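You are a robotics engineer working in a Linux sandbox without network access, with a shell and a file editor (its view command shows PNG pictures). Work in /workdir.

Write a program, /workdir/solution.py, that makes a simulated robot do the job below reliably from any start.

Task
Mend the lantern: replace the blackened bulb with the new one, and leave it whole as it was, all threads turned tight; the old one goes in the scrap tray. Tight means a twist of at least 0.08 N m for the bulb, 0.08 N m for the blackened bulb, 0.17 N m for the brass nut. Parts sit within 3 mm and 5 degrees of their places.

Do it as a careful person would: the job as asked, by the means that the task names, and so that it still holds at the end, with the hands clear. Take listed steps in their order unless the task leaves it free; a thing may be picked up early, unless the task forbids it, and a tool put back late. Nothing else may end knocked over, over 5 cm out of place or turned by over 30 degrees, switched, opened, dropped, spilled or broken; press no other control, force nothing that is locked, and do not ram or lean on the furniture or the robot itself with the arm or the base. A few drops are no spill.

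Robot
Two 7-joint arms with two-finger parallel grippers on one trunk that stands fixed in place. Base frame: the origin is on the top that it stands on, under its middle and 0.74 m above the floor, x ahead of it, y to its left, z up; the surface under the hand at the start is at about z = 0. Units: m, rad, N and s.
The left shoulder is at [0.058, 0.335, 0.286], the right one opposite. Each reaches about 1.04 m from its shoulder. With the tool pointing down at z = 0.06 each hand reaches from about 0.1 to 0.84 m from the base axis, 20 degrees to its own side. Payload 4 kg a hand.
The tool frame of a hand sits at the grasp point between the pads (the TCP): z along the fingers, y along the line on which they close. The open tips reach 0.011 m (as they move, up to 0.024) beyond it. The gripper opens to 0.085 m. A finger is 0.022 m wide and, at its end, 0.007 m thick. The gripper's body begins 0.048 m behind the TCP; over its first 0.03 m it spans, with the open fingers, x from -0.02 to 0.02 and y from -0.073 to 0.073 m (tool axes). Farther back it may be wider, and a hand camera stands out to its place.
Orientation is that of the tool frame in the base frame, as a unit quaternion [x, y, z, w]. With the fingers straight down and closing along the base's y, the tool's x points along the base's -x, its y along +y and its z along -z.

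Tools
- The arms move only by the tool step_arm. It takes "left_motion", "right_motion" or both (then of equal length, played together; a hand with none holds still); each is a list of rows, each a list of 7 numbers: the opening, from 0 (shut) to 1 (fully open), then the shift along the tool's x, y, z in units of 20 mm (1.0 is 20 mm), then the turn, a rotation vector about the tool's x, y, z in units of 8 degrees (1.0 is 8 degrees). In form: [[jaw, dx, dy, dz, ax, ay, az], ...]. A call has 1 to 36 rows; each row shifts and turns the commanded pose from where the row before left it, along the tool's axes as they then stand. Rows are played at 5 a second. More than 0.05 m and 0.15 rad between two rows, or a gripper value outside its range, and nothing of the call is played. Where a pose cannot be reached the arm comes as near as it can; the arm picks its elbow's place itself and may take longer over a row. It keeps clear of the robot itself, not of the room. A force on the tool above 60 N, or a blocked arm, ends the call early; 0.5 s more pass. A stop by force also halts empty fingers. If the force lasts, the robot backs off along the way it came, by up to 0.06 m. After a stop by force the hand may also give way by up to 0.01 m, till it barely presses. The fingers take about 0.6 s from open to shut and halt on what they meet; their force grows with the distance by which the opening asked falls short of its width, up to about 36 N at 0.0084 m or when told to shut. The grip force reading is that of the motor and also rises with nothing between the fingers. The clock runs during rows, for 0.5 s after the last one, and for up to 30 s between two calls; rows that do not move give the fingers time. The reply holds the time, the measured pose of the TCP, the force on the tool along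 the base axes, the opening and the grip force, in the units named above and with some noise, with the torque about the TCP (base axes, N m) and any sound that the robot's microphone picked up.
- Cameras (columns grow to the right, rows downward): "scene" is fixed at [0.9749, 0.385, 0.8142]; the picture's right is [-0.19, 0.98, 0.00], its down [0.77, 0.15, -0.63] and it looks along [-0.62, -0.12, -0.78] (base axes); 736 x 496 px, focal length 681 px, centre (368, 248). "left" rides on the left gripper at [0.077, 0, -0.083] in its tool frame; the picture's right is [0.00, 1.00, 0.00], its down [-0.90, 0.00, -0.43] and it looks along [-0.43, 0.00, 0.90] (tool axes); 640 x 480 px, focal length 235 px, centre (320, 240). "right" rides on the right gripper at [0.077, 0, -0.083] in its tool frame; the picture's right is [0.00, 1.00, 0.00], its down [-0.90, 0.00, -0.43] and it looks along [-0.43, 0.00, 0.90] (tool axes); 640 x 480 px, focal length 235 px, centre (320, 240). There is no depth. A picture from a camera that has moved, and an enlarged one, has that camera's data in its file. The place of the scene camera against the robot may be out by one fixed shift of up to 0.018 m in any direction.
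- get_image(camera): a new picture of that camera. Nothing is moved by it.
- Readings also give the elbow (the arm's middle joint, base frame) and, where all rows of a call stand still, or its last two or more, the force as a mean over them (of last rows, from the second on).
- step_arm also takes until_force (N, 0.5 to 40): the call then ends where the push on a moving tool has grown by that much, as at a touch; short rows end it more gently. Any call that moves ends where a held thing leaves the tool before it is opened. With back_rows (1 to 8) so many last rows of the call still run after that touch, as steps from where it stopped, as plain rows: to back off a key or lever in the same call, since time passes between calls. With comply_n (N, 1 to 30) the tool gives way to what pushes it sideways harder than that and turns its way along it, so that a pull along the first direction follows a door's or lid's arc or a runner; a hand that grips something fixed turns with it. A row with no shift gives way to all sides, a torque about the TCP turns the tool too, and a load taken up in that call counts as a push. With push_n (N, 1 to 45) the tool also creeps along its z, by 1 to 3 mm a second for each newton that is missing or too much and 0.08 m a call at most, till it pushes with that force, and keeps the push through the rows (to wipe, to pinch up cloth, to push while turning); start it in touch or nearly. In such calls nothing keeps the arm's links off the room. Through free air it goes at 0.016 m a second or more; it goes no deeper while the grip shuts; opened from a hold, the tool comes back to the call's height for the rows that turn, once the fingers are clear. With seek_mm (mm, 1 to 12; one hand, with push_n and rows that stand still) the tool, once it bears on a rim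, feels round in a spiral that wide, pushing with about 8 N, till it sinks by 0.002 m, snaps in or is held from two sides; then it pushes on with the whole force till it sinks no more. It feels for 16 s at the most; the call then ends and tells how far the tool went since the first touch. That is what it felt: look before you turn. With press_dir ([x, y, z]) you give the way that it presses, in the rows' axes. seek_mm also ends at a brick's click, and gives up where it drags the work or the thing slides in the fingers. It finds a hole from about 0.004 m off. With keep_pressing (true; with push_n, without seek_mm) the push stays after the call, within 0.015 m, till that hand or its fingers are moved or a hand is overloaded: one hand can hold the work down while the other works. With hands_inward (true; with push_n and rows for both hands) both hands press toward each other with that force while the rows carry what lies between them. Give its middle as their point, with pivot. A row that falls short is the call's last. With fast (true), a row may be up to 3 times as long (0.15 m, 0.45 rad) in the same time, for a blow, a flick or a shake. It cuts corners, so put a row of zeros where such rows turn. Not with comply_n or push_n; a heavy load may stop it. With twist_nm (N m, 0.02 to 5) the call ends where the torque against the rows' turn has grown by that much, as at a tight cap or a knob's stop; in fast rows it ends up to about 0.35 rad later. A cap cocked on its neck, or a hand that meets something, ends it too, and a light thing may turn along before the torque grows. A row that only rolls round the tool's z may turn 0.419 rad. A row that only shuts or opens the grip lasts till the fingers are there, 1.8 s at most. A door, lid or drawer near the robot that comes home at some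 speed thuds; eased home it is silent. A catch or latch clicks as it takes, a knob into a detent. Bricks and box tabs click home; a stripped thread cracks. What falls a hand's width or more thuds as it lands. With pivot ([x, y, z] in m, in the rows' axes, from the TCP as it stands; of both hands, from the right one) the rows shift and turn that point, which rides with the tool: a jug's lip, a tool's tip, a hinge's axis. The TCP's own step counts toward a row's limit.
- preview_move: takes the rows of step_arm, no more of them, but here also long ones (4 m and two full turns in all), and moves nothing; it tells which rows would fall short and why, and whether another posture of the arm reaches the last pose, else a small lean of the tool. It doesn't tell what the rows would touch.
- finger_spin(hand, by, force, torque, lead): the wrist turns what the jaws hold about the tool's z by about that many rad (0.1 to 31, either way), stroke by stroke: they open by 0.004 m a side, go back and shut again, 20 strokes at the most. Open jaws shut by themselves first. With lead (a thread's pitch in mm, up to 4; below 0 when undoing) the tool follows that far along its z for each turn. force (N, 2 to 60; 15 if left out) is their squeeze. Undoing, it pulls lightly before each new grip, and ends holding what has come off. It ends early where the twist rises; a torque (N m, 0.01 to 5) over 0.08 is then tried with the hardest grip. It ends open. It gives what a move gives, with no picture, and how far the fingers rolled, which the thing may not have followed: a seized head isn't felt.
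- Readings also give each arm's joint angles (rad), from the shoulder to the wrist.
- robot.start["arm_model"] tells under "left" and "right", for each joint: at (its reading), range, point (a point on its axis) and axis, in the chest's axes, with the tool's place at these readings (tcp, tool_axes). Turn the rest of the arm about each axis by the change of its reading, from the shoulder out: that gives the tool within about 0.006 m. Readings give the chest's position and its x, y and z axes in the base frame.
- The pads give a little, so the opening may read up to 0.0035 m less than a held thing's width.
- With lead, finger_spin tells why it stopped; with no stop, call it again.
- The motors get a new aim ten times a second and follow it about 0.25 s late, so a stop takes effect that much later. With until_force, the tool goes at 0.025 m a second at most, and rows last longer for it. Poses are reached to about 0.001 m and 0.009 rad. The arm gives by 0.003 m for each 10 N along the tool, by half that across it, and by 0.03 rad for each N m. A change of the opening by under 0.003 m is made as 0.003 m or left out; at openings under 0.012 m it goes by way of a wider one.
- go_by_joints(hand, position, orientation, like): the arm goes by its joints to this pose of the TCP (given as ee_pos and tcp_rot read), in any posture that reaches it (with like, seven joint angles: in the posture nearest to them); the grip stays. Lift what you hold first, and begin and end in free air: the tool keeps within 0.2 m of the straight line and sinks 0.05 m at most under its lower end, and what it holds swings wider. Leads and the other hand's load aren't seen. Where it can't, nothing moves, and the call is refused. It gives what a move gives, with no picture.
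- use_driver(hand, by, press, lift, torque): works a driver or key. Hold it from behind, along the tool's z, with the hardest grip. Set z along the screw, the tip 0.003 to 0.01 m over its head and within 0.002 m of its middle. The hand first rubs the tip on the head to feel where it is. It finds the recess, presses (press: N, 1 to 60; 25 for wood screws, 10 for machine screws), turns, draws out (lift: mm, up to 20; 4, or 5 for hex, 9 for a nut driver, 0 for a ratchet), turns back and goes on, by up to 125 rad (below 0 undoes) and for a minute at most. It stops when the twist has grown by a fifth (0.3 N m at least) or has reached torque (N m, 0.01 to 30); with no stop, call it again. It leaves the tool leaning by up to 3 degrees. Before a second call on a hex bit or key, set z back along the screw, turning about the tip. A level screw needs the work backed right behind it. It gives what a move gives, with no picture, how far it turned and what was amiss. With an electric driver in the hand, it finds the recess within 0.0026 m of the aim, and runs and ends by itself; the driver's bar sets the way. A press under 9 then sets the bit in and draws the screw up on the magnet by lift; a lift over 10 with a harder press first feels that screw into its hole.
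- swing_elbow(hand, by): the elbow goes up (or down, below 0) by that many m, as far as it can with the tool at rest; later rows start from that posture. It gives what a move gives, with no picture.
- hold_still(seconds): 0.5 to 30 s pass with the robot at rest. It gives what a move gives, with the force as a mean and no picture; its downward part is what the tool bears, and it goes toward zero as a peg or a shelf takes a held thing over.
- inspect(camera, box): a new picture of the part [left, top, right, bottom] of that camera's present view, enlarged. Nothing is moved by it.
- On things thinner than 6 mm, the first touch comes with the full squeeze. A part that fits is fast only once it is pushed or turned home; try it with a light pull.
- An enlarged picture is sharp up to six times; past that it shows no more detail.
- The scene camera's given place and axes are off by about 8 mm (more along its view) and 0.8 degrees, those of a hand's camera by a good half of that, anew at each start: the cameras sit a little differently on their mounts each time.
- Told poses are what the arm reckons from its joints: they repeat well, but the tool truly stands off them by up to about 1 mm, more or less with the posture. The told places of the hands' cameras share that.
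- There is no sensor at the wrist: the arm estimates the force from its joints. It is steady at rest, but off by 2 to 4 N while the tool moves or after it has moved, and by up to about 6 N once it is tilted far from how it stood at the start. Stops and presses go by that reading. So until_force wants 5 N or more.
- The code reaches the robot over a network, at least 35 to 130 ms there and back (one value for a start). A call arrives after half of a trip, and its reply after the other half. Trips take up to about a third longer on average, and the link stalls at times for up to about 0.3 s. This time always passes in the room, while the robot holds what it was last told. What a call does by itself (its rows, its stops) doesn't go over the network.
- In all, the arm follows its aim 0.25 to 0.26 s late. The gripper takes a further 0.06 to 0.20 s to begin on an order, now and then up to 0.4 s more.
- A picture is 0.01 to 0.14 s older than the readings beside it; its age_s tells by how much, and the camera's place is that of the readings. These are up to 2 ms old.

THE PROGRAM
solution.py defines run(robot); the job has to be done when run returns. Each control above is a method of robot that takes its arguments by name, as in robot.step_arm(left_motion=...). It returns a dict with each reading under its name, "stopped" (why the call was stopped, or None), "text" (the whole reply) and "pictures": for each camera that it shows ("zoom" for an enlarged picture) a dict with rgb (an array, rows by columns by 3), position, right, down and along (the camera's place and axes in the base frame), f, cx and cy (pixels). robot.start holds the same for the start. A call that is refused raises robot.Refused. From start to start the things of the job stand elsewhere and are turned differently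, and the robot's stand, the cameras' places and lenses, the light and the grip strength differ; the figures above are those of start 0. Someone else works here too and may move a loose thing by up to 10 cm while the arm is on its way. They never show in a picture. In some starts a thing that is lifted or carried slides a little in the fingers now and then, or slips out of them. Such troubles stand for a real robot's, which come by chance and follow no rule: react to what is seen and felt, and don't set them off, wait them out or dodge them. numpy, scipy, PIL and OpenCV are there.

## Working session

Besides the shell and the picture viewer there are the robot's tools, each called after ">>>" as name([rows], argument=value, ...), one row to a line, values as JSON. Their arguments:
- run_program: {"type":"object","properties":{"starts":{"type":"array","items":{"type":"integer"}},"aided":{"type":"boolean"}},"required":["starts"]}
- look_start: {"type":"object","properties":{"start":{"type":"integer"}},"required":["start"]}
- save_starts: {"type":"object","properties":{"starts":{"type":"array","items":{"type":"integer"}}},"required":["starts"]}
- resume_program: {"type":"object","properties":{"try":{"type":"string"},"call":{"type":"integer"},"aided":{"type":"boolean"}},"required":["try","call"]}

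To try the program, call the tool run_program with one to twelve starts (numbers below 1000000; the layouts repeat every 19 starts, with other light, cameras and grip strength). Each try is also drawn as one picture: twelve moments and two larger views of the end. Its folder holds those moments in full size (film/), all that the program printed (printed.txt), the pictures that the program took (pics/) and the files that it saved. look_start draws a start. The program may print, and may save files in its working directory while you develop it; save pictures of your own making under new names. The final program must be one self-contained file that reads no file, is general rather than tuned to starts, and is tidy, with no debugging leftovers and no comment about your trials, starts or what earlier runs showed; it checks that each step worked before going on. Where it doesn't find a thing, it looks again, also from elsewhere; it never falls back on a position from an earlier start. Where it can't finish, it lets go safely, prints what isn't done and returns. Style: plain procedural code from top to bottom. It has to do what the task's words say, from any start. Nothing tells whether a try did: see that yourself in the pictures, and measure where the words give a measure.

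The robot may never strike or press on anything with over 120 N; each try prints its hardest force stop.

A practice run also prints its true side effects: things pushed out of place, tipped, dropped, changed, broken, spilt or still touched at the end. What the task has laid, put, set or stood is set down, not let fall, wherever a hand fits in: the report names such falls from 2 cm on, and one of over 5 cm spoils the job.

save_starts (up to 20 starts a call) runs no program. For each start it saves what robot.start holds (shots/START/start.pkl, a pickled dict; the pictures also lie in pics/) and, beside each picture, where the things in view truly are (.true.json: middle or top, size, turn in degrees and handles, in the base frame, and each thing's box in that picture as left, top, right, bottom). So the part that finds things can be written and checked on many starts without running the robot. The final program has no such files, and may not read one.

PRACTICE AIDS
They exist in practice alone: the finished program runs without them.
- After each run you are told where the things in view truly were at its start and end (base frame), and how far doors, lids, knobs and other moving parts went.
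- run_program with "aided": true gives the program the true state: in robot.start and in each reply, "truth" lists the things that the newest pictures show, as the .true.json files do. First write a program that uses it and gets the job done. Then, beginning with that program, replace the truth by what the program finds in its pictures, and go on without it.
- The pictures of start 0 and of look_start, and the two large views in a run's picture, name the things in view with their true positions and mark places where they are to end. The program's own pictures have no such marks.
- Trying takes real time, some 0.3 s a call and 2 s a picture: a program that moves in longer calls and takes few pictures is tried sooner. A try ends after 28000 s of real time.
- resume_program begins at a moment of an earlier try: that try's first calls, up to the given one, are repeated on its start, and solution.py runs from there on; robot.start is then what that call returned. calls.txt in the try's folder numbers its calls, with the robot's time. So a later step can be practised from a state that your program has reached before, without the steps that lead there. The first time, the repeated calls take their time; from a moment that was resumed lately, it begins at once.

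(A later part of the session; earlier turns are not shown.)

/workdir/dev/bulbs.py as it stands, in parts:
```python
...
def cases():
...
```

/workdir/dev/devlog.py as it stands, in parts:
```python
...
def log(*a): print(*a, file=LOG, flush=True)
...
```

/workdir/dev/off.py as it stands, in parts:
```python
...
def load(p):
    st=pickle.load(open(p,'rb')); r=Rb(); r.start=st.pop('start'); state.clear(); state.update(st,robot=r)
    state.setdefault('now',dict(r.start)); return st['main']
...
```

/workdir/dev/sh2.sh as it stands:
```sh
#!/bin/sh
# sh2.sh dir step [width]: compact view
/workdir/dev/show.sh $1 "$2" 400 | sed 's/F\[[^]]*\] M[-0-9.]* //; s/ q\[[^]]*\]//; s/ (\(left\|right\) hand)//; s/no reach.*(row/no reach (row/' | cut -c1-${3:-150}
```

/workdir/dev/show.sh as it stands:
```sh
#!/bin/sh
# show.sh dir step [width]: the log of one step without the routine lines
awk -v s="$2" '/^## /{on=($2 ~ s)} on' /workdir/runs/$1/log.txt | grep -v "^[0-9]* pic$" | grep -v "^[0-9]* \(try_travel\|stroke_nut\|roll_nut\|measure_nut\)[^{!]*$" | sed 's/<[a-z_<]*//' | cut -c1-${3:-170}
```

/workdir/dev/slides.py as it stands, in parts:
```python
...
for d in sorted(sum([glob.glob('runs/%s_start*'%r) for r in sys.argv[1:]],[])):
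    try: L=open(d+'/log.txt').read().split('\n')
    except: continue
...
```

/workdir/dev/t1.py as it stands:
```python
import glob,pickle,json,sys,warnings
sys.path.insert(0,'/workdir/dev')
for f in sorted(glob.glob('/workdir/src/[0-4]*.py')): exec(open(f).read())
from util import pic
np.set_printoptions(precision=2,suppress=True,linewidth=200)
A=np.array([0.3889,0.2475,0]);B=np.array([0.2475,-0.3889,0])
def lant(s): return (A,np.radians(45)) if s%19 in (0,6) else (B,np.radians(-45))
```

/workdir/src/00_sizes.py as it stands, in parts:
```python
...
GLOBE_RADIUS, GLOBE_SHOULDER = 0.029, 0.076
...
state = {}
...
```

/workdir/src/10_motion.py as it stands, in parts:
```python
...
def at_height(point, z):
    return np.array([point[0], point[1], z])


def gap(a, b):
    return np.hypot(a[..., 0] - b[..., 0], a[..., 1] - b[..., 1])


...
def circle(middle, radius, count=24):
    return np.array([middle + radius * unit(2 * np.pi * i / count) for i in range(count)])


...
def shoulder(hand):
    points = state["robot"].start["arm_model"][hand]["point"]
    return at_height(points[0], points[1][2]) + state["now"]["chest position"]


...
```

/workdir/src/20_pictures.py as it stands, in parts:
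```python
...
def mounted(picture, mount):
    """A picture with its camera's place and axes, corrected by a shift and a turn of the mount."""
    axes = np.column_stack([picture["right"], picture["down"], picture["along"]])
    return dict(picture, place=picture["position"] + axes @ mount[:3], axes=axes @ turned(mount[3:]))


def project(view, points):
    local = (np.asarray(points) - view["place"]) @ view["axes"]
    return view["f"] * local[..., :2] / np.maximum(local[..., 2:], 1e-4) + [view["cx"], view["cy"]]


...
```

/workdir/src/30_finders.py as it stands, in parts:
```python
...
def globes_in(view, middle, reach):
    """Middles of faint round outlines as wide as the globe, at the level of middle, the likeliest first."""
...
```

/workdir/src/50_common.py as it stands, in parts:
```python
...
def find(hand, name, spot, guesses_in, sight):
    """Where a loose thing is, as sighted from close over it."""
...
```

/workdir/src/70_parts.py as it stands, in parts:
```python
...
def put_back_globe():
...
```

>>> run_program(starts=[59,69,60,62,49,39,71,72,73,74,75,82], aided=true)

```text
start 59: the program ran to its end; ended at 1197 s after 528 calls; force stops 0; side effects: none; picture: runs/030_start59/film.png
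truly, at the start (base frame, m): glass globe middle [0.247, -0.389, 0.103], turned -45.0 degrees; wire cage middle [0.247, -0.389, 0.12], turned -45.0 degrees; bulb middle [0.359, -0.549, 0.016], turned -19.0 degrees; brass nut middle [0.201, -0.342, 0.067], turned -45.0 degrees; brass nut middle [0.294, -0.436, 0.067], turned -45.0 degrees; blackened bulb middle [0.247, -0.389, 0.098], turned -45.0 degrees; scrap tray top [0.493, -0.608, 0.004], turned 137.0 degrees; scrap tray middle [0.493, -0.608, 0.015], turned -43.0 degrees; bulb block middle [0.267, -0.618, 0.012], turned -44.0 degrees; leaflet middle [0.39, -0.189, 0.133], turned -55.0 degrees
truly, at the end (base frame, m): glass globe middle [0.247, -0.388, 0.103], turned -42.0 degrees; wire cage middle [0.247, -0.388, 0.12], turned -45.0 degrees; bulb middle [0.247, -0.389, 0.098], turned -115.0 degrees; brass nut middle [0.201, -0.342, 0.067], turned 106.0 degrees; brass nut middle [0.294, -0.436, 0.067], turned -39.0 degrees; blackened bulb middle [0.49, -0.61, 0.021], turned -47.0 degrees; scrap tray top [0.493, -0.608, 0.004], turned 137.0 degrees; bulb block middle [0.267, -0.618, 0.012], turned -44.0 degrees; scrap tray middle [0.493, -0.608, 0.015], turned -43.0 degrees; leaflet middle [0.39, -0.189, 0.133], turned -55.0 degrees
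Trying again: the globe has been moved.
The lantern is mended.

start 69: the program ran to its end; ended at 1205 s after 528 calls; force stops 0; side effects: none; picture: runs/030_start69/film.png
truly, at the start (base frame, m): glass globe middle [0.247, -0.389, 0.103], turned -45.0 degrees; wire cage middle [0.247, -0.389, 0.12], turned -45.0 degrees; bulb middle [0.242, -0.6, 0.016], turned -94.0 degrees; brass nut middle [0.201, -0.342, 0.067], turned -45.0 degrees; brass nut middle [0.294, -0.436, 0.067], turned -45.0 degrees; blackened bulb middle [0.247, -0.389, 0.098], turned -45.0 degrees; scrap tray top [0.467, -0.507, 0.004], turned 150.0 degrees; leaflet middle [0.45, -0.158, 0.133], turned -53.0 degrees; scrap tray middle [0.467, -0.507, 0.015], turned -30.0 degrees; bulb block middle [0.328, -0.665, 0.012], turned -84.0 degrees
truly, at the end (base frame, m): glass globe middle [0.247, -0.39, 0.103], turned 39.0 degrees; wire cage middle [0.247, -0.388, 0.12], turned 135.0 degrees; bulb middle [0.247, -0.389, 0.098], turned 77.0 degrees; brass nut middle [0.201, -0.342, 0.067], turned 167.0 degrees; brass nut middle [0.294, -0.436, 0.067], turned 79.0 degrees; blackened bulb middle [0.458, -0.503, 0.021], turned 91.0 degrees; scrap tray top [0.467, -0.507, 0.004], turned 150.0 degrees; bulb block middle [0.328, -0.665, 0.012], turned -84.0 degrees; leaflet middle [0.45, -0.158, 0.133], turned -53.0 degrees
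The lantern is mended.

start 60: the program ran to its end; ended at 903 s after 394 calls; force stops 0; side effects: none; picture: runs/030_start60/film.png
truly, at the start (base frame, m): glass globe middle [0.247, -0.389, 0.103], turned -45.0 degrees; wire cage middle [0.247, -0.389, 0.12], turned -45.0 degrees; bulb middle [0.311, -0.692, 0.016], turned -134.0 degrees; brass nut middle [0.201, -0.342, 0.067], turned -45.0 degrees; brass nut middle [0.294, -0.436, 0.067], turned -45.0 degrees; blackened bulb middle [0.247, -0.389, 0.098], turned -45.0 degrees; scrap tray top [0.525, -0.533, 0.004], turned 103.0 degrees; leaflet middle [0.406, -0.124, 0.133], turned -38.0 degrees; bulb block middle [0.38, -0.641, 0.012], turned -50.0 degrees; scrap tray middle [0.525, -0.533, 0.015], turned -77.0 degrees
truly, at the end (base frame, m): glass globe middle [0.681, -0.461, 0.047], turned -130.0 degrees; wire cage middle [0.495, -0.773, 0.064], turned -136.0 degrees; bulb middle [0.247, -0.389, 0.098], turned -103.0 degrees; brass nut middle [0.238, -0.316, 0.064], turned 9.0 degrees; brass nut middle [0.256, -0.462, 0.064], turned 23.0 degrees; blackened bulb middle [0.526, -0.528, 0.021], turned 15.0 degrees; scrap tray top [0.525, -0.533, 0.004], turned 103.0 degrees; leaflet middle [0.406, -0.124, 0.133], turned -38.0 degrees; bulb block middle [0.38, -0.641, 0.012], turned -50.0 degrees; scrap tray middle [0.525, -0.533, 0.015], turned -77.0 degrees
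Trying again: the globe has been moved.
Trying again: the globe has been moved.
Trying again: the globe has been moved.
Trying again: the globe has been moved.
Trying again: the globe has been moved.
Trying again: the globe has been moved.
Trying again: the globe has been moved.
Trying again: the globe has been moved.
Stopped: a grip fails again and again. Not done: putting back the globe, putting back the cage, screwing the far nut tight, screwing the near nut tight.

start 62: the program ran to its end; ended at 866 s after 408 calls; force stops 0; side effects: none; picture: runs/030_start62/film.png
truly, at the start (base frame, m): glass globe middle [0.247, -0.389, 0.103], turned -45.0 degrees; wire cage middle [0.247, -0.389, 0.12], turned -45.0 degrees; bulb middle [0.383, -0.488, 0.016], turned -91.0 degrees; brass nut middle [0.201, -0.342, 0.067], turned -45.0 degrees; brass nut middle [0.294, -0.436, 0.067], turned -45.0 degrees; blackened bulb middle [0.247, -0.389, 0.098], turned -45.0 degrees; scrap tray top [0.527, -0.559, 0.004], turned 139.0 degrees; leaflet middle [0.346, -0.12, 0.133], turned -51.0 degrees; scrap tray middle [0.527, -0.559, 0.015], turned -41.0 degrees; bulb block middle [0.234, -0.609, 0.012], turned -45.0 degrees
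truly, at the end (base frame, m): glass globe middle [0.544, -0.365, 0.047], turned -32.0 degrees; wire cage middle [0.376, -0.69, 0.064], turned -138.0 degrees; bulb middle [0.247, -0.389, 0.098], turned -67.0 degrees; brass nut middle [0.239, -0.316, 0.064], turned 16.0 degrees; brass nut middle [0.257, -0.461, 0.064], turned 21.0 degrees; blackened bulb middle [0.537, -0.549, 0.021], turned 119.0 degrees; scrap tray top [0.527, -0.559, 0.004], turned 139.0 degrees; leaflet middle [0.346, -0.12, 0.133], turned -51.0 degrees; bulb block middle [0.234, -0.609, 0.012], turned -45.0 degrees; scrap tray middle [0.527, -0.559, 0.015], turned -41.0 degrees
Trying again: the globe has been moved.
Trying again: the globe has been moved.
Trying again: the globe has been moved.
Trying again: the globe has been moved.
Trying again: the globe has been moved.
Trying again: the globe has been moved.
Trying again: the globe has been moved.
Trying again: the globe has been moved.
Stopped: a grip fails again and again. Not done: putting back the globe, putting back the cage, screwing the far nut tight, screwing the near nut tight.

start 49: the program ran to its end; ended at 1294 s after 528 calls; force stops 0; side effects: none; picture: runs/030_start49/film.png
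truly, at the start (base frame, m): glass globe middle [0.247, -0.389, 0.103], turned -45.0 degrees; wire cage middle [0.247, -0.389, 0.12], turned -45.0 degrees; bulb middle [0.423, -0.732, 0.016], turned -70.0 degrees; brass nut middle [0.201, -0.342, 0.067], turned -45.0 degrees; brass nut middle [0.294, -0.436, 0.067], turned -45.0 degrees; blackened bulb middle [0.247, -0.389, 0.098], turned -45.0 degrees; scrap tray top [0.459, -0.515, 0.004], turned 136.0 degrees; leaflet middle [0.47, -0.226, 0.133], turned -39.0 degrees; bulb block middle [0.319, -0.621, 0.012], turned -23.0 degrees; scrap tray middle [0.459, -0.515, 0.015], turned -44.0 degrees
truly, at the end (base frame, m): glass globe middle [0.247, -0.389, 0.103], turned -135.0 degrees; wire cage middle [0.247, -0.388, 0.12], turned -45.0 degrees; bulb middle [0.247, -0.389, 0.098], turned -108.0 degrees; brass nut middle [0.201, -0.342, 0.067], turned -13.0 degrees; brass nut middle [0.294, -0.436, 0.067], turned 152.0 degrees; blackened bulb middle [0.453, -0.516, 0.021], turned 120.0 degrees; scrap tray top [0.459, -0.515, 0.004], turned 136.0 degrees; bulb block middle [0.319, -0.621, 0.012], turned -23.0 degrees; scrap tray middle [0.459, -0.515, 0.015], turned -44.0 degrees
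Trying again: the globe has been moved.
The lantern is mended.

start 39: the program ran to its end; ended at 1258 s after 508 calls; force stops 0; side effects: none; picture: runs/030_start39/film.png
truly, at the start (base frame, m): glass globe middle [0.247, -0.389, 0.103], turned -45.0 degrees; wire cage middle [0.247, -0.389, 0.12], turned -45.0 degrees; bulb middle [0.363, -0.708, 0.016], turned -67.0 degrees; brass nut middle [0.294, -0.436, 0.067], turned -45.0 degrees; blackened bulb middle [0.247, -0.389, 0.098], turned -45.0 degrees; scrap tray top [0.439, -0.519, 0.004], turned 121.0 degrees; scrap tray middle [0.439, -0.519, 0.015], turned -59.0 degrees; leaflet middle [0.56, -0.22, 0.133], turned -41.0 degrees; bulb block middle [0.291, -0.6, 0.012], turned -41.0 degrees
truly, at the end (base frame, m): glass globe middle [0.247, -0.389, 0.103], turned 106.0 degrees; wire cage middle [0.248, -0.39, 0.12], turned -45.0 degrees; bulb middle [0.247, -0.389, 0.098], turned -25.0 degrees; brass nut middle [0.201, -0.342, 0.067], turned 128.0 degrees; brass nut middle [0.294, -0.436, 0.067], turned 43.0 degrees; blackened bulb middle [0.445, -0.518, 0.021], turned 102.0 degrees; scrap tray top [0.439, -0.519, 0.004], turned 121.0 degrees; bulb block middle [0.291, -0.6, 0.012], turned -41.0 degrees; scrap tray middle [0.439, -0.519, 0.015], turned -59.0 degrees
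The lantern is mended.

start 71: the program ran to its end; ended at 1221 s after 506 calls; force stops 0; side effects: none; picture: runs/030_start71/film.png
truly, at the start (base frame, m): glass globe middle [0.247, -0.389, 0.103], turned -45.0 degrees; wire cage middle [0.247, -0.389, 0.12], turned -45.0 degrees; bulb middle [0.377, -0.521, 0.016], turned 101.0 degrees; brass nut middle [0.294, -0.436, 0.067], turned -45.0 degrees; blackened bulb middle [0.247, -0.389, 0.098], turned -45.0 degrees; scrap tray top [0.542, -0.496, 0.004], turned 131.0 degrees; leaflet middle [0.389, -0.169, 0.133], turned -29.0 degrees; scrap tray middle [0.542, -0.496, 0.015], turned -49.0 degrees; bulb block middle [0.308, -0.631, 0.012], turned -55.0 degrees
truly, at the end (base frame, m): glass globe middle [0.248, -0.388, 0.103], turned 45.0 degrees; wire cage middle [0.248, -0.389, 0.12], turned -45.0 degrees; bulb middle [0.247, -0.389, 0.098], turned -103.0 degrees; brass nut middle [0.201, -0.342, 0.067], turned 18.0 degrees; brass nut middle [0.294, -0.436, 0.067], turned 5.0 degrees; blackened bulb middle [0.539, -0.493, 0.021], turned 136.0 degrees; scrap tray top [0.542, -0.496, 0.004], turned 131.0 degrees; bulb block middle [0.308, -0.631, 0.012], turned -55.0 degrees; leaflet middle [0.389, -0.169, 0.133], turned -29.0 degrees
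The lantern is mended.

start 72: the program ran to its end; ended at 1263 s after 534 calls; force stops 0; side effects: none; picture: runs/030_start72/film.png
truly, at the start (base frame, m): glass globe middle [0.247, -0.389, 0.103], turned -45.0 degrees; wire cage middle [0.247, -0.389, 0.12], turned -45.0 degrees; bulb middle [0.203, -0.575, 0.016], turned -179.0 degrees; brass nut middle [0.201, -0.342, 0.067], turned -45.0 degrees; brass nut middle [0.294, -0.436, 0.067], turned -45.0 degrees; blackened bulb middle [0.247, -0.389, 0.098], turned -45.0 degrees; scrap tray top [0.443, -0.472, 0.004], turned 134.0 degrees; scrap tray middle [0.443, -0.472, 0.015], turned -46.0 degrees; bulb block middle [0.399, -0.633, 0.012], turned -55.0 degrees; leaflet middle [0.487, -0.21, 0.133], turned -54.0 degrees
truly, at the end (base frame, m): glass globe middle [0.248, -0.388, 0.103], turned -47.0 degrees; wire cage middle [0.247, -0.39, 0.12], turned -45.0 degrees; bulb middle [0.247, -0.389, 0.098], turned -68.0 degrees; brass nut middle [0.201, -0.342, 0.067], turned 29.0 degrees; brass nut middle [0.294, -0.436, 0.067], turned -29.0 degrees; blackened bulb middle [0.437, -0.478, 0.021], turned -33.0 degrees; scrap tray top [0.443, -0.472, 0.004], turned 134.0 degrees; bulb block middle [0.399, -0.633, 0.012], turned -55.0 degrees
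The lantern is mended.

start 73: the program ran to its end; ended at 1244 s after 517 calls; force stops 0; side effects: none; picture: runs/030_start73/film.png
truly, at the start (base frame, m): glass globe middle [0.247, -0.389, 0.103], turned -45.0 degrees; wire cage middle [0.247, -0.389, 0.12], turned -45.0 degrees; bulb middle [0.26, -0.656, 0.016], turned -124.0 degrees; brass nut middle [0.201, -0.342, 0.067], turned -45.0 degrees; brass nut middle [0.294, -0.436, 0.067], turned -45.0 degrees; blackened bulb middle [0.247, -0.389, 0.098], turned -45.0 degrees; scrap tray top [0.538, -0.536, 0.004], turned 126.0 degrees; bulb block middle [0.364, -0.611, 0.012], turned -54.0 degrees; leaflet middle [0.374, -0.194, 0.133], turned -34.0 degrees; scrap tray middle [0.538, -0.536, 0.015], turned -54.0 degrees
truly, at the end (base frame, m): glass globe middle [0.248, -0.389, 0.103], turned 44.0 degrees; wire cage middle [0.247, -0.388, 0.12], turned -45.0 degrees; bulb middle [0.247, -0.389, 0.098], turned -75.0 degrees; brass nut middle [0.201, -0.342, 0.067], turned -42.0 degrees; brass nut middle [0.294, -0.436, 0.067], turned 80.0 degrees; blackened bulb middle [0.525, -0.54, 0.021], turned -62.0 degrees; scrap tray top [0.538, -0.536, 0.004], turned 126.0 degrees; bulb block middle [0.364, -0.611, 0.012], turned -54.0 degrees; leaflet middle [0.374, -0.194, 0.133], turned -34.0 degrees
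The lantern is mended.

start 74: the program ran to its end; ended at 1253 s after 541 calls; force stops 0; side effects: none; picture: runs/030_start74/film.png
truly, at the start (base frame, m): glass globe middle [0.247, -0.389, 0.103], turned -45.0 degrees; wire cage middle [0.247, -0.389, 0.12], turned -45.0 degrees; bulb middle [0.26, -0.567, 0.016], turned -107.0 degrees; brass nut middle [0.201, -0.342, 0.067], turned -45.0 degrees; brass nut middle [0.294, -0.436, 0.067], turned -45.0 degrees; blackened bulb middle [0.247, -0.389, 0.098], turned -45.0 degrees; scrap tray top [0.535, -0.459, 0.004], turned 136.0 degrees; bulb block middle [0.452, -0.574, 0.012], turned -46.0 degrees; leaflet middle [0.384, -0.144, 0.133], turned -55.0 degrees; scrap tray middle [0.535, -0.459, 0.015], turned -44.0 degrees
truly, at the end (base frame, m): glass globe middle [0.247, -0.388, 0.103], turned 127.0 degrees; wire cage middle [0.248, -0.389, 0.12], turned -45.0 degrees; brass nut middle [0.201, -0.342, 0.067], turned 71.0 degrees; brass nut middle [0.294, -0.436, 0.067], turned 11.0 degrees; blackened bulb middle [0.536, -0.459, 0.021], turned 29.0 degrees; scrap tray top [0.535, -0.459, 0.004], turned 136.0 degrees; bulb block middle [0.452, -0.574, 0.012], turned -46.0 degrees; leaflet middle [0.384, -0.144, 0.133], turned -55.0 degrees
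Trying again: the globe has been moved.
The lantern is mended.

start 75: the program ran to its end; ended at 1284 s after 533 calls; force stops 0; side effects: none; picture: runs/030_start75/film.png
truly, at the start (base frame, m): glass globe middle [0.247, -0.389, 0.103], turned -45.0 degrees; wire cage middle [0.247, -0.389, 0.12], turned -45.0 degrees; bulb middle [0.356, -0.714, 0.016], turned -104.0 degrees; brass nut middle [0.201, -0.342, 0.067], turned -45.0 degrees; brass nut middle [0.294, -0.436, 0.067], turned -45.0 degrees; blackened bulb middle [0.247, -0.389, 0.098], turned -45.0 degrees; scrap tray top [0.449, -0.522, 0.004], turned 136.0 degrees; scrap tray middle [0.449, -0.522, 0.015], turned -44.0 degrees; bulb block middle [0.319, -0.625, 0.012], turned -28.0 degrees; leaflet middle [0.52, -0.254, 0.133], turned -38.0 degrees
truly, at the end (base frame, m): glass globe middle [0.248, -0.388, 0.103], turned -75.0 degrees; wire cage middle [0.248, -0.389, 0.12], turned -45.0 degrees; bulb middle [0.247, -0.389, 0.098], turned -75.0 degrees; brass nut middle [0.201, -0.342, 0.067], turned 102.0 degrees; brass nut middle [0.294, -0.436, 0.067], turned 44.0 degrees; blackened bulb middle [0.442, -0.521, 0.021], turned -64.0 degrees; scrap tray top [0.449, -0.522, 0.004], turned 136.0 degrees; bulb block middle [0.319, -0.625, 0.012], turned -28.0 degrees; scrap tray middle [0.449, -0.522, 0.015], turned -44.0 degrees
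The lantern is mended.

start 82: the program ran to its end; ended at 1198 s after 512 calls; force stops 0; side effects: none; picture: runs/030_start82/film.png
truly, at the start (base frame, m): glass globe middle [0.389, 0.248, 0.103], turned 45.0 degrees; wire cage middle [0.389, 0.248, 0.12], turned 45.0 degrees; bulb middle [0.61, 0.212, 0.016], turned -99.0 degrees; brass nut middle [0.342, 0.201, 0.067], turned 45.0 degrees; brass nut middle [0.436, 0.294, 0.067], turned 45.0 degrees; blackened bulb middle [0.389, 0.248, 0.098], turned 45.0 degrees; scrap tray top [0.515, 0.459, 0.004], turned -150.0 degrees; leaflet middle [0.253, 0.561, 0.133], turned 55.0 degrees; scrap tray middle [0.515, 0.459, 0.015], turned 30.0 degrees; bulb block middle [0.651, 0.395, 0.012], turned 68.0 degrees
truly, at the end (base frame, m): glass globe middle [0.389, 0.248, 0.103], turned 109.0 degrees; wire cage middle [0.389, 0.248, 0.12], turned 45.0 degrees; bulb middle [0.389, 0.248, 0.098], turned -66.0 degrees; brass nut middle [0.342, 0.201, 0.067], turned 169.0 degrees; brass nut middle [0.436, 0.294, 0.067], turned 151.0 degrees; blackened bulb middle [0.514, 0.46, 0.021], turned -148.0 degrees; scrap tray top [0.515, 0.459, 0.004], turned -150.0 degrees; leaflet middle [0.253, 0.561, 0.133], turned 55.0 degrees; scrap tray middle [0.515, 0.459, 0.015], turned 30.0 degrees
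Trying again: the new bulb has to be laid where it is easier to take.
The lantern is mended.
```

```bash
cd /workdir; dev/sh2.sh 030_start60 put_back_globe 170 | head -30; for s in 59 49 74; do echo == $s; dev/sh2.sh 030_start$s put_back_globe 170 | grep -v "no reach" | head -42; done
```

```text
## put_back_globe at call 286 t776
291 set_opening r t780 173.6 -366.6 240.2 y162 l0 w80.9/0 e-9
  = sight_globe [ 0.6809 -0.4607  0.076 ]
  = find [ 0.6809 -0.4607  0.076 ]
  RAISE put_back_globe Slipped('the globe has been moved') ['wrapped', 'put_back_globe']
299 _run_code r t789 681.3 -459.0 120.8 y-102 l18 w80.9/0 e-3
## put_back_globe at call 299 t789
304 set_opening r t795 173.5 -367.1 238.1 y163 l0 w80.9/0 e-7
  = sight_globe [ 0.681  -0.4608  0.076 ]
  = find [ 0.681  -0.4608  0.076 ]
  RAISE put_back_globe Slipped('the globe has been moved') ['wrapped', 'put_back_globe']
312 _run_code r t804 681.3 -458.9 121.8 y-102 l18 w80.9/0 e-4
## put_back_globe at call 312 t804
317 set_opening r t810 173.6 -364.5 239.8 y162 l0 w80.9/0 e-7
  = sight_globe [ 0.6807 -0.4607  0.076 ]
  = find [ 0.6807 -0.4607  0.076 ]
  RAISE put_back_globe Slipped('the globe has been moved') ['wrapped', 'put_back_globe']
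325 _run_code r t819 681.1 -458.2 122.2 y-102 l18 w80.9/0 e-5
## put_back_globe at call 325 t819
330 set_opening r t824 173.1 -366.3 240.1 y163 l0 w80.9/0 e-6
  = sight_globe [ 0.6807 -0.461   0.076 ]
  = find [ 0.6807 -0.461   0.076 ]
  RAISE put_back_globe Slipped('the globe has been moved') ['wrapped', 'put_back_globe']
338 _run_code r t834 681.1 -457.9 121.8 y-102 l18 w80.9/0 e-6
## put_back_globe at call 338 t834
343 set_opening r t841 174.2 -363.4 241.1 y162 l0 w80.9/0 e-4
  = sight_globe [ 0.6809 -0.461   0.076 ]
  = find [ 0.6809 -0.461   0.076 ]
  RAISE put_back_globe Slipped('the globe has been moved') ['wrapped', 'put_back_globe']
351 _run_code r t850 681.1 -458.2 120.8 y-102 l18 w80.9/0 e-7
== 59
## put_back_globe at call 284 t728
289 set_opening r t732 173.6 -366.0 239.6 y163 l0 w80.0/0 e-2
  = sight_globe [ 0.1281 -0.0322  0.076 ]
  = find [ 0.1281 -0.0322  0.076 ]
295 try_travel r t740 125.4 -33.0 121.5 y-162 l18 w80.0/0 e-1 {globe [  93 -102   50] y54 t4}
296 pic {globe [  86 -116   48] y58 t2}
  RAISE put_back_globe Slipped('the globe has been moved') ['wrapped', 'put_back_globe']
297 _run_code r t742 125.3 -32.7 121.7 y-162 l18 w80.0/0 e-1 {globe [  84 -119   47] y59 t0}
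## put_back_globe at call 297 t742
302 set_opening r t749 172.4 -366.4 238.5 y163 l0 w80.0/0 e-24
  RAISE sight_globe Slipped('the globe is not where it should be')
  = sight_globe [ 0.0832 -0.1187  0.076 ]
  = find [ 0.0832 -0.1187  0.076 ]
316 close_in r t763 85.9 -119.6 121.4 y-6 l18 w80.0/0 e-5
317 close_in r t766 85.1 -119.3 71.9 y-6 l18 w80.0/0 e-8
318 set_opening r t768 85.4 -119.3 72.0 y-6 l18 w58.0/20 e-8 {globe [  83 -119   47] y59 t0 hand[-5.4  0.1 24.5]}
319 put_back_globe r t770 85.6 -118.4 92.6 y-6 l18 w58.0/20 e-7 {globe [  83 -118   67] y59 t0 hand[-5.3  0.2 25.2]}
321 try_travel r t770 85.2 -118.7 107.9 y-6 l18 w58.0/20 e-6 {globe [  83 -119   83] y59 t0 hand[-5.6 -0.5 24.4]}
322 try_travel r t775 247.7 -391.2 255.3 y-107 l18 w58.0/20 e-11 {globe [ 249 -389  230] y-42 t0 hand[-5.4  0.7 24.8]}
323 try_travel r t776 246.7 -390.1 242.7 y-107 l18 w58.0/19 e-10 {globe [ 247 -388  218] y-42 t0 hand[-5.5 -0.3 24.2]}
324 lower_into r t780 246.2 -391.1 144.5 y-107 l18 w58.0/20 e6 {globe [ 247 -389  119] y-42 t0 hand[-5.9  0.1 24.9]}
325 land r t781 246.3 -391.0 144.8 y-107 l18 w58.0/20 e5 {globe [ 247 -389  120] y-42 t0 hand[-5.8  0.1 24.2]}
326 feel_down r t784 246.0 -390.7 128.1 y-107 l18 w58.0/20 e8 !row 11: force {globe [ 247 -388  103] y-42 t0 hand[-5.2  0.2 24.7]}
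327 set_opening r t785 246.0 -390.7 128.1 y-107 l18 w80.5/0 e8
328 leave r t786 246.4 -391.1 178.3 y-108 l18 w80.5/0 e-0
== 49
## put_back_globe at call 280 t801
285 set_opening r t805 173.4 -365.6 239.2 y163 l0 w80.7/0 e-7
  = sight_globe [ 0.1179 -0.0327  0.076 ]
  = find [ 0.1179 -0.0327  0.076 ]
  RAISE put_back_globe Slipped('the globe has been moved') ['wrapped', 'put_back_globe']
293 _run_code r t815 118.6 -30.2 121.1 y-101 l18 w80.7/0 e-18
## put_back_globe at call 293 t815
298 set_opening r t821 174.1 -364.8 241.3 y163 l0 w80.7/0 e-11
  = sight_globe [ 0.1179 -0.033   0.076 ]
  = find [ 0.1179 -0.033   0.076 ]
306 close_in r t829 118.7 -30.0 122.2 y-101 l18 w80.7/0 e-16
307 close_in r t832 118.2 -30.2 71.6 y-101 l18 w80.7/0 e-17
308 set_opening r t833 118.4 -30.3 71.7 y-101 l18 w57.6/36 e-17 {globe [118 -33  47] y-39 t0 hand[ 5.1  0.1 24.3]}
309 put_back_globe r t835 118.6 -31.0 91.4 y-101 l18 w57.6/36 e-17 {globe [118 -34  67] y-39 t0 hand[ 4.7 -0.  24.1]}
311 try_travel r t836 118.2 -30.6 108.2 y-101 l18 w57.6/36 e-16 {globe [118 -33  84] y-39 t0 hand[ 5.3  0.2 23.7]}
312 try_travel r t841 249.7 -389.9 256.0 y163 l18 w57.6/36 e-0 {globe [ 247 -389  232] y-135 t0 hand[ 4.8 -0.  23.7]}
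313 try_travel r t842 249.8 -389.7 243.3 y163 l18 w57.6/36 e0 {globe [ 247 -389  219] y-135 t0 hand[ 4.9  0.2 24. ]}
314 lower_into r t847 248.8 -389.7 144.2 y162 l18 w57.6/36 e2 {globe [ 246 -389  120] y-135 t0 hand[ 4.9  0.2 23.9]}
315 land r t848 249.1 -389.8 144.4 y162 l18 w57.6/36 e2
316 feel_down r t850 249.7 -389.5 127.4 y162 l18 w57.6/36 e3 !row 11: force {globe [ 247 -389  103] y-135 t0 hand[ 5.   0.3 24. ]}
317 set_opening r t852 249.7 -389.5 127.4 y162 l18 w80.1/0 e3
318 leave r t853 249.4 -389.7 178.0 y162 l18 w80.1/0 e1
== 74
## put_back_globe at call 285 t758
290 set_opening r t762 173.5 -365.6 239.5 y163 l0 w80.0/0 e-1
  = sight_globe [ 0.116  -0.0316  0.076 ]
  = find [ 0.116  -0.0316  0.076 ]
295 try_travel r t768 118.7 -32.9 146.5 y-41 l18 w80.0/0 e-30 {globe [ 76 -76  47] y50 t0}
  RAISE put_back_globe Slipped('the globe has been moved') ['wrapped', 'put_back_globe']
298 _run_code r t770 118.0 -33.4 121.6 y-41 l18 w80.0/0 e-29
## put_back_globe at call 298 t770
299 keep_elbow_up r t774 117.4 -33.3 121.4 y-41 l18 w80.0/0 e-4 !right hand out of reach, approached as far as the arm can: row 1
304 set_opening r t780 174.6 -365.5 240.3 y163 l0 w80.0/0 e-17
  RAISE sight_globe Slipped('the globe is not where it should be')
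  = sight_globe [ 0.0761 -0.0763  0.076 ]
  = find [ 0.0761 -0.0763  0.076 ]
318 close_in r t792 73.9 -76.4 121.4 y177 l18 w80.0/0 e-4
319 close_in r t794 73.4 -75.7 71.9 y177 l18 w80.0/0 e-4
320 set_opening r t796 73.3 -75.6 72.0 y177 l18 w57.3/18 e-4
321 put_back_globe r t797 74.1 -76.2 92.3 y177 l18 w57.3/17 e-4 {globe [ 77 -76  68] y50 t0 hand[-4.8 -0.3 24. ]}
323 try_travel r t798 74.0 -75.8 107.5 y177 l18 w57.3/18 e-4 {globe [ 77 -76  83] y50 t0 hand[-4.7  0.1 24.2]}
324 try_travel r t804 244.9 -392.0 255.3 y-108 l18 w57.3/18 e-135 {globe [ 246 -389  231] y126 t0 hand[-4.6  0.2 24.1]}
325 try_travel r t805 246.7 -390.8 241.6 y-107 l18 w57.3/17 e-131 {globe [ 248 -388  217] y126 t0 hand[-4.6  0.4 24.4]}
326 lower_into r t810 246.6 -389.6 144.5 y-107 l18 w57.3/18 e-122 {globe [ 248 -387  120] y127 t0 hand[-4.8  0.5 24.2]}
327 land r t810 246.7 -389.8 144.8 y-107 l18 w57.3/18 e-122
328 land r t811 245.7 -391.5 144.4 y-108 l18 w57.3/17 e-122 {globe [ 247 -388  120] y126 t0 hand[-4.   0.3 24.4]}
329 land r t812 246.5 -390.3 144.7 y-108 l18 w57.3/18 e-122 {globe [ 247 -387  120] y126 t0 hand[-4.5 -0.5 24.5]}
330 land r t813 246.5 -390.9 144.7 y-107 l18 w57.3/18 e-122 {globe [ 247 -388  120] y126 t0 hand[-4.9 -0.3 24.4]}
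331 feel_down r t815 246.1 -391.3 127.6 y-107 l18 w57.3/18 e-123 !row 11: force {globe [ 247 -388  103] y127 t0 hand[-4.4 -0.  24.4]}
332 set_opening r t816 246.1 -391.3 127.6 y-107 l18 w80.0/0 e-123
333 leave r t818 246.1 -391.3 177.9 y-107 l18 w80.0/0 e-122
```

```bash
cd /workdir && ls runs/030_start60/pics | grep png | sed -n '55,70p' | tr '\n' ' '; cat > /tmp/t15.py <<'E'
exec(open("dev/off.py").read())
np.set_printoptions(precision=4,suppress=True)
import re
ims=[]
for d in sorted(glob.glob('runs/030_start*'))+sorted(glob.glob('runs/029_start*')):
    f=sorted(glob.glob(d+'/state_*put_back_globe.pkl'))
    if not f: continue
    h=load(f[0]); L=open(d+'/log.txt').read()
    m=re.search(r'## put_back_globe.*?= find(?:_globe)? \[([^]]*)\]\n(.*?)(?:RAISE|close_in)',L,re.S)
    if not m: continue
    top=np.array(m.group(1).split(),float); n=int(re.findall(r'^(\d+) pic',m.group(2),re.M)[-1])
    ps=sorted(glob.glob(d+'/pics/*_zoom.png'))
    # the picture files are numbered by the robot's own count: take the one whose camera is nearest and lowest
    best=None
    for p in ps:
        j=json.load(open(p[:-4]+'.json')); c=np.array(j['position'])
        if abs(int(p.split('/')[-1][:3])-n)<12 and gap(c,top)>0.03 and gap(c,top)<0.12 and c[2]<0.24: best=p; break
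    if best is None: print(d,'none'); continue
    v=mounted(pic(best[:-4]),state['mount'][h])
    out=[]
    for z in (0.076,0.06,0.04,0.02,0.003):
        t=at_height(top,z); g=globes_in(v,t,0.04); out.append('%.0f:%s'%(z*1000,[int(gap(x,t)*1000) for x in g]))
    print(d[5:],best[-12:],'off %.3f'%gap(v['place'],top),' '.join(out))
    im=v['rgb'][...,::-1].copy()
    for z,c in ((0.076,(0,0,255)),(0.0,(0,255,0))):
        for q in project(v,circle(at_height(top,z),GLOBE_RADIUS)): cv2.circle(im,tuple(int(x) for x in q),1,c,-1)
    im=cv2.resize(im,(480,360)); cv2.putText(im,d[5:],(5,20),0,0.6,(255,0,0),2); ims.append(im)
cv2.imwrite('/tmp/m.png',np.vstack([np.hstack(ims[i:i+3]) for i in (0,3,6)]))
E
python3 /tmp/t15.py
```

```text
396_zoom.png 401_zoom.png 406_zoom.png 410_zoom.png 415_zoom.png 419_zoom.png 423_zoom.png 428_zoom.png 432_zoom.png 436_zoom.png runs/030_start39 none
runs/030_start49 none
runs/030_start59 none
runs/030_start60 none
runs/030_start62 none
runs/030_start69 none
runs/030_start71 none
runs/030_start72 none
runs/030_start73 none
runs/030_start74 none
runs/030_start75 none
runs/030_start82 none
runs/029_start45 none
runs/029_start60 none
runs/029_start61 none
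runs/029_start64 none
runs/029_start65 none
runs/029_start66 none
runs/029_start67 noneTraceback (most recent call last):
  File "/tmp/t15.py", line 11, in <module>
    top=np.array(m.group(1).split(),float); n=int(re.findall(r'^(\d+) pic',m.group(2),re.M)[-1])
                                                  ~~~~~~~~~~~~~~~~~~~~~~~~~~~~~~~~~~~~~~~~~^^^^
IndexError: list index out of range
```

View /tmp/m.png

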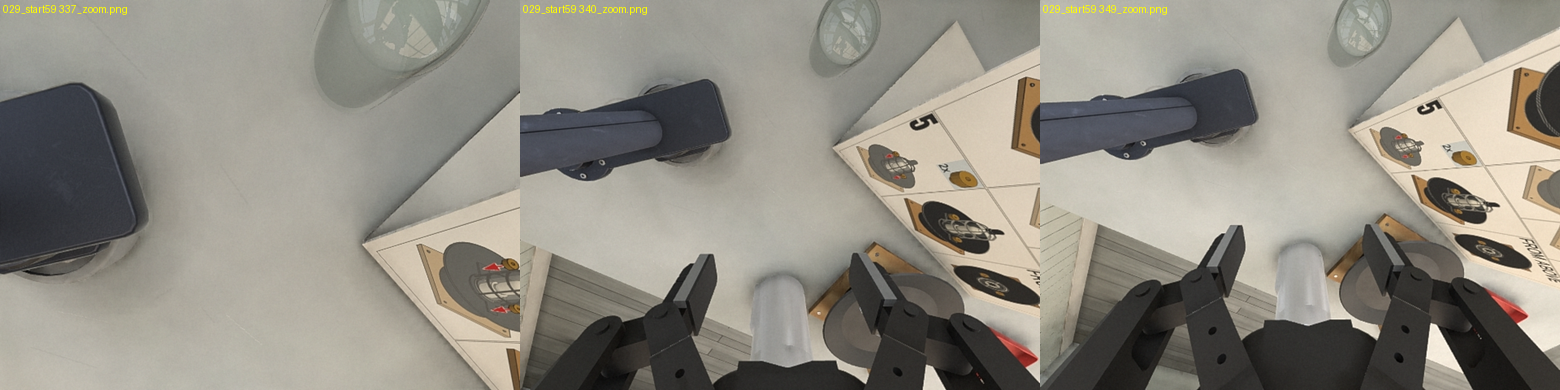

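```bash
cd /workdir && cat > /tmp/t15.py <<'E'
exec(open("dev/off.py").read())
np.set_printoptions(precision=4,suppress=True)
import re,pickle
ims=[];cases=[]
for d in sorted(glob.glob('runs/030_start*'))+sorted(glob.glob('runs/029_start*'))+sorted(glob.glob('runs/026_start*')):
    f=sorted(glob.glob(d+'/state_*put_back_globe.pkl'))
    if not f: continue
    h=load(f[0]); L=open(d+'/log.txt').read()
    m=re.findall(r'= find(?:_globe)? \[([^]]*) 0.076 ?\]',L)
    if not m: continue
    top=np.r_[np.array(m[-1].split(),float),0.076]
    best=None
    for p in sorted(glob.glob(d+'/pics/*_zoom.png')):
        j=json.load(open(p[:-4]+'.json')); c=np.array(j['position'])
        if int(p.split('/')[-1][:3])>280 and gap(c,top)>0.03 and gap(c,top)<0.11 and c[2]<0.235: best=p
    if best is None: print(d,'none'); continue
    v=mounted(pic(best[:-4]),state['mount'][h]); cases.append((d,best,h,top,state['mount'][h]))
    out=[]
    for z in (0.076,0.06,0.04,0.02,0.003):
        t=at_height(top,z); g=globes_in(v,t,0.04); out.append('%.0f:%s'%(z*1000,[int(gap(x,t)*1000) for x in g]))
    print(d[5:],best[-12:],'off %.3f'%gap(v['place'],top),' '.join(out))
    im=v['rgb'][...,::-1].copy()
    for z,c in ((0.076,(0,0,255)),(0.0,(0,255,0))):
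        for q in project(v,circle(at_height(top,z),GLOBE_RADIUS)): cv2.circle(im,tuple(int(x) for x in q),2,c,-1)
    im=cv2.resize(im,(480,360)); cv2.putText(im,d[5:],(5,20),0,0.6,(255,0,0),2); ims.append(im)
pickle.dump(cases,open('/tmp/cases.pkl','wb'))
ims=ims[:6]+ims[12:15]
cv2.imwrite('/tmp/m.png',np.vstack([np.hstack(ims[i:i+3]) for i in (0,3,6)]))
E
python3 /tmp/t15.py
```

```text
030_start39 335_zoom.png off 0.043 76:[1, 39, 31] 60:[2] 40:[3] 20:[2, 35] 3:[28, 3]
030_start49 351_zoom.png off 0.099 76:[33, 2] 60:[26, 39, 35] 40:[15, 32] 20:[7] 3:[0, 39]
030_start59 356_zoom.png off 0.045 76:[1, 34] 60:[10] 40:[2, 39] 20:[2, 31, 36] 3:[31, 18, 29]
030_start60 436_zoom.png off 0.107 76:[35, 34] 60:[25, 39, 31] 40:[18] 20:[7] 3:[1]
030_start62 449_zoom.png off 0.103 76:[37, 32] 60:[24, 19] 40:[15, 19] 20:[8, 30, 34] 3:[1, 39]
030_start69 339_zoom.png off 0.101 76:[31, 1, 33] 60:[27, 39, 36] 40:[16, 39] 20:[7] 3:[1, 32]
030_start71 333_zoom.png off 0.042 76:[2, 36] 60:[25] 40:[0] 20:[1] 3:[27, 19]
030_start72 337_zoom.png off 0.103 76:[1, 31] 60:[27, 33, 39] 40:[15, 27, 39] 20:[6, 39] 3:[1]
030_start73 341_zoom.png off 0.049 76:[1] 60:[6] 40:[4] 20:[2, 32] 3:[11, 28]
030_start74 362_zoom.png off 0.047 76:[1, 39, 39] 60:[28, 39, 7] 40:[5, 39, 33] 20:[2, 34, 38] 3:[33, 4]
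030_start75 340_zoom.png off 0.045 76:[0, 38] 60:[2] 40:[3] 20:[1, 29] 3:[27]
030_start82 333_zoom.png off 0.049 76:[1, 39] 60:[5, 39] 40:[4, 37, 26] 20:[1, 32, 39] 3:[28, 39, 39]
029_start45 328_zoom.png off 0.072 76:[1] 60:[10] 40:[5, 36] 20:[2, 35, 39] 3:[2, 28, 35]
029_start60 364_zoom.png off 0.082 76:[33, 1, 33] 60:[29, 39] 40:[33, 39, 39] 20:[23, 36] 3:[36, 25, 35]
029_start61 360_zoom.png off 0.075 76:[1, 32] 60:[9, 31] 40:[5, 37] 20:[2, 32] 3:[2, 34, 30]
029_start64 344_zoom.png off 0.074 76:[1, 31] 60:[13] 40:[4, 39] 20:[2, 32] 3:[4, 26, 35]
029_start65 361_zoom.png off 0.076 76:[1] 60:[13, 39, 17] 40:[4, 39] 20:[1] 3:[2, 37]
029_start66 366_zoom.png off 0.072 76:[1, 39] 60:[12, 18] 40:[8, 36, 39] 20:[1] 3:[1, 39, 38]
029_start67 353_zoom.png off 0.075 76:[2] 60:[10] 40:[4, 37] 20:[4, 34, 34] 3:[3, 28, 32]
runs/029_start69 none
029_start70 374_zoom.png off 0.078 76:[1] 60:[12, 18] 40:[9, 39, 34] 20:[5, 35] 3:[1, 37, 36]
029_start76 302_zoom.png off 0.073 76:[1] 60:[10] 40:[12] 20:[3, 36, 36] 3:[2, 39]
026_start42 343_zoom.png off 0.075 76:[1, 32] 60:[13, 17] 40:[5, 39] 20:[2, 32] 3:[2, 32, 35]
026_start43 338_zoom.png off 0.079 76:[3, 27] 60:[14, 19] 40:[7, 32] 20:[5, 35] 3:[3, 32, 37]
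026_start45 335_zoom.png off 0.070 76:[1, 35] 60:[10] 40:[4, 39] 20:[2, 30] 3:[2, 35, 31]
026_start46 376_zoom.png off 0.072 76:[1] 60:[12, 18] 40:[4, 34] 20:[1, 30] 3:[2, 38, 29]
026_start48 349_zoom.png off 0.080 76:[1] 60:[12, 18] 40:[11] 20:[5] 3:[3, 37, 27]
026_start53 330_zoom.png off 0.077 76:[1, 32] 60:[12, 18] 40:[4, 37] 20:[2, 32, 36] 3:[1, 35, 29]
026_start56 365_zoom.png off 0.072 76:[0] 60:[10] 40:[3, 36] 20:[1, 31] 3:[2, 28, 36]
026_start57 304_zoom.png off 0.077 76:[1] 60:[11] 40:[12] 20:[2, 38, 34] 3:[2, 39, 39]
026_start58 340_zoom.png off 0.081 76:[1] 60:[12] 40:[11] 20:[2, 32] 3:[3, 38, 35]
026_start63 317_zoom.png off 0.074 76:[1] 60:[11] 40:[13] 20:[2, 33, 39] 3:[2, 39, 39]
026_start68 329_zoom.png off 0.076 76:[0, 31] 60:[11] 40:[7, 35, 37] 20:[5, 28] 3:[3, 39, 28]
026_start70 364_zoom.png off 0.078 76:[1, 32] 60:[12, 18] 40:[7, 39] 20:[5, 33, 34] 3:[2, 37, 31]
```

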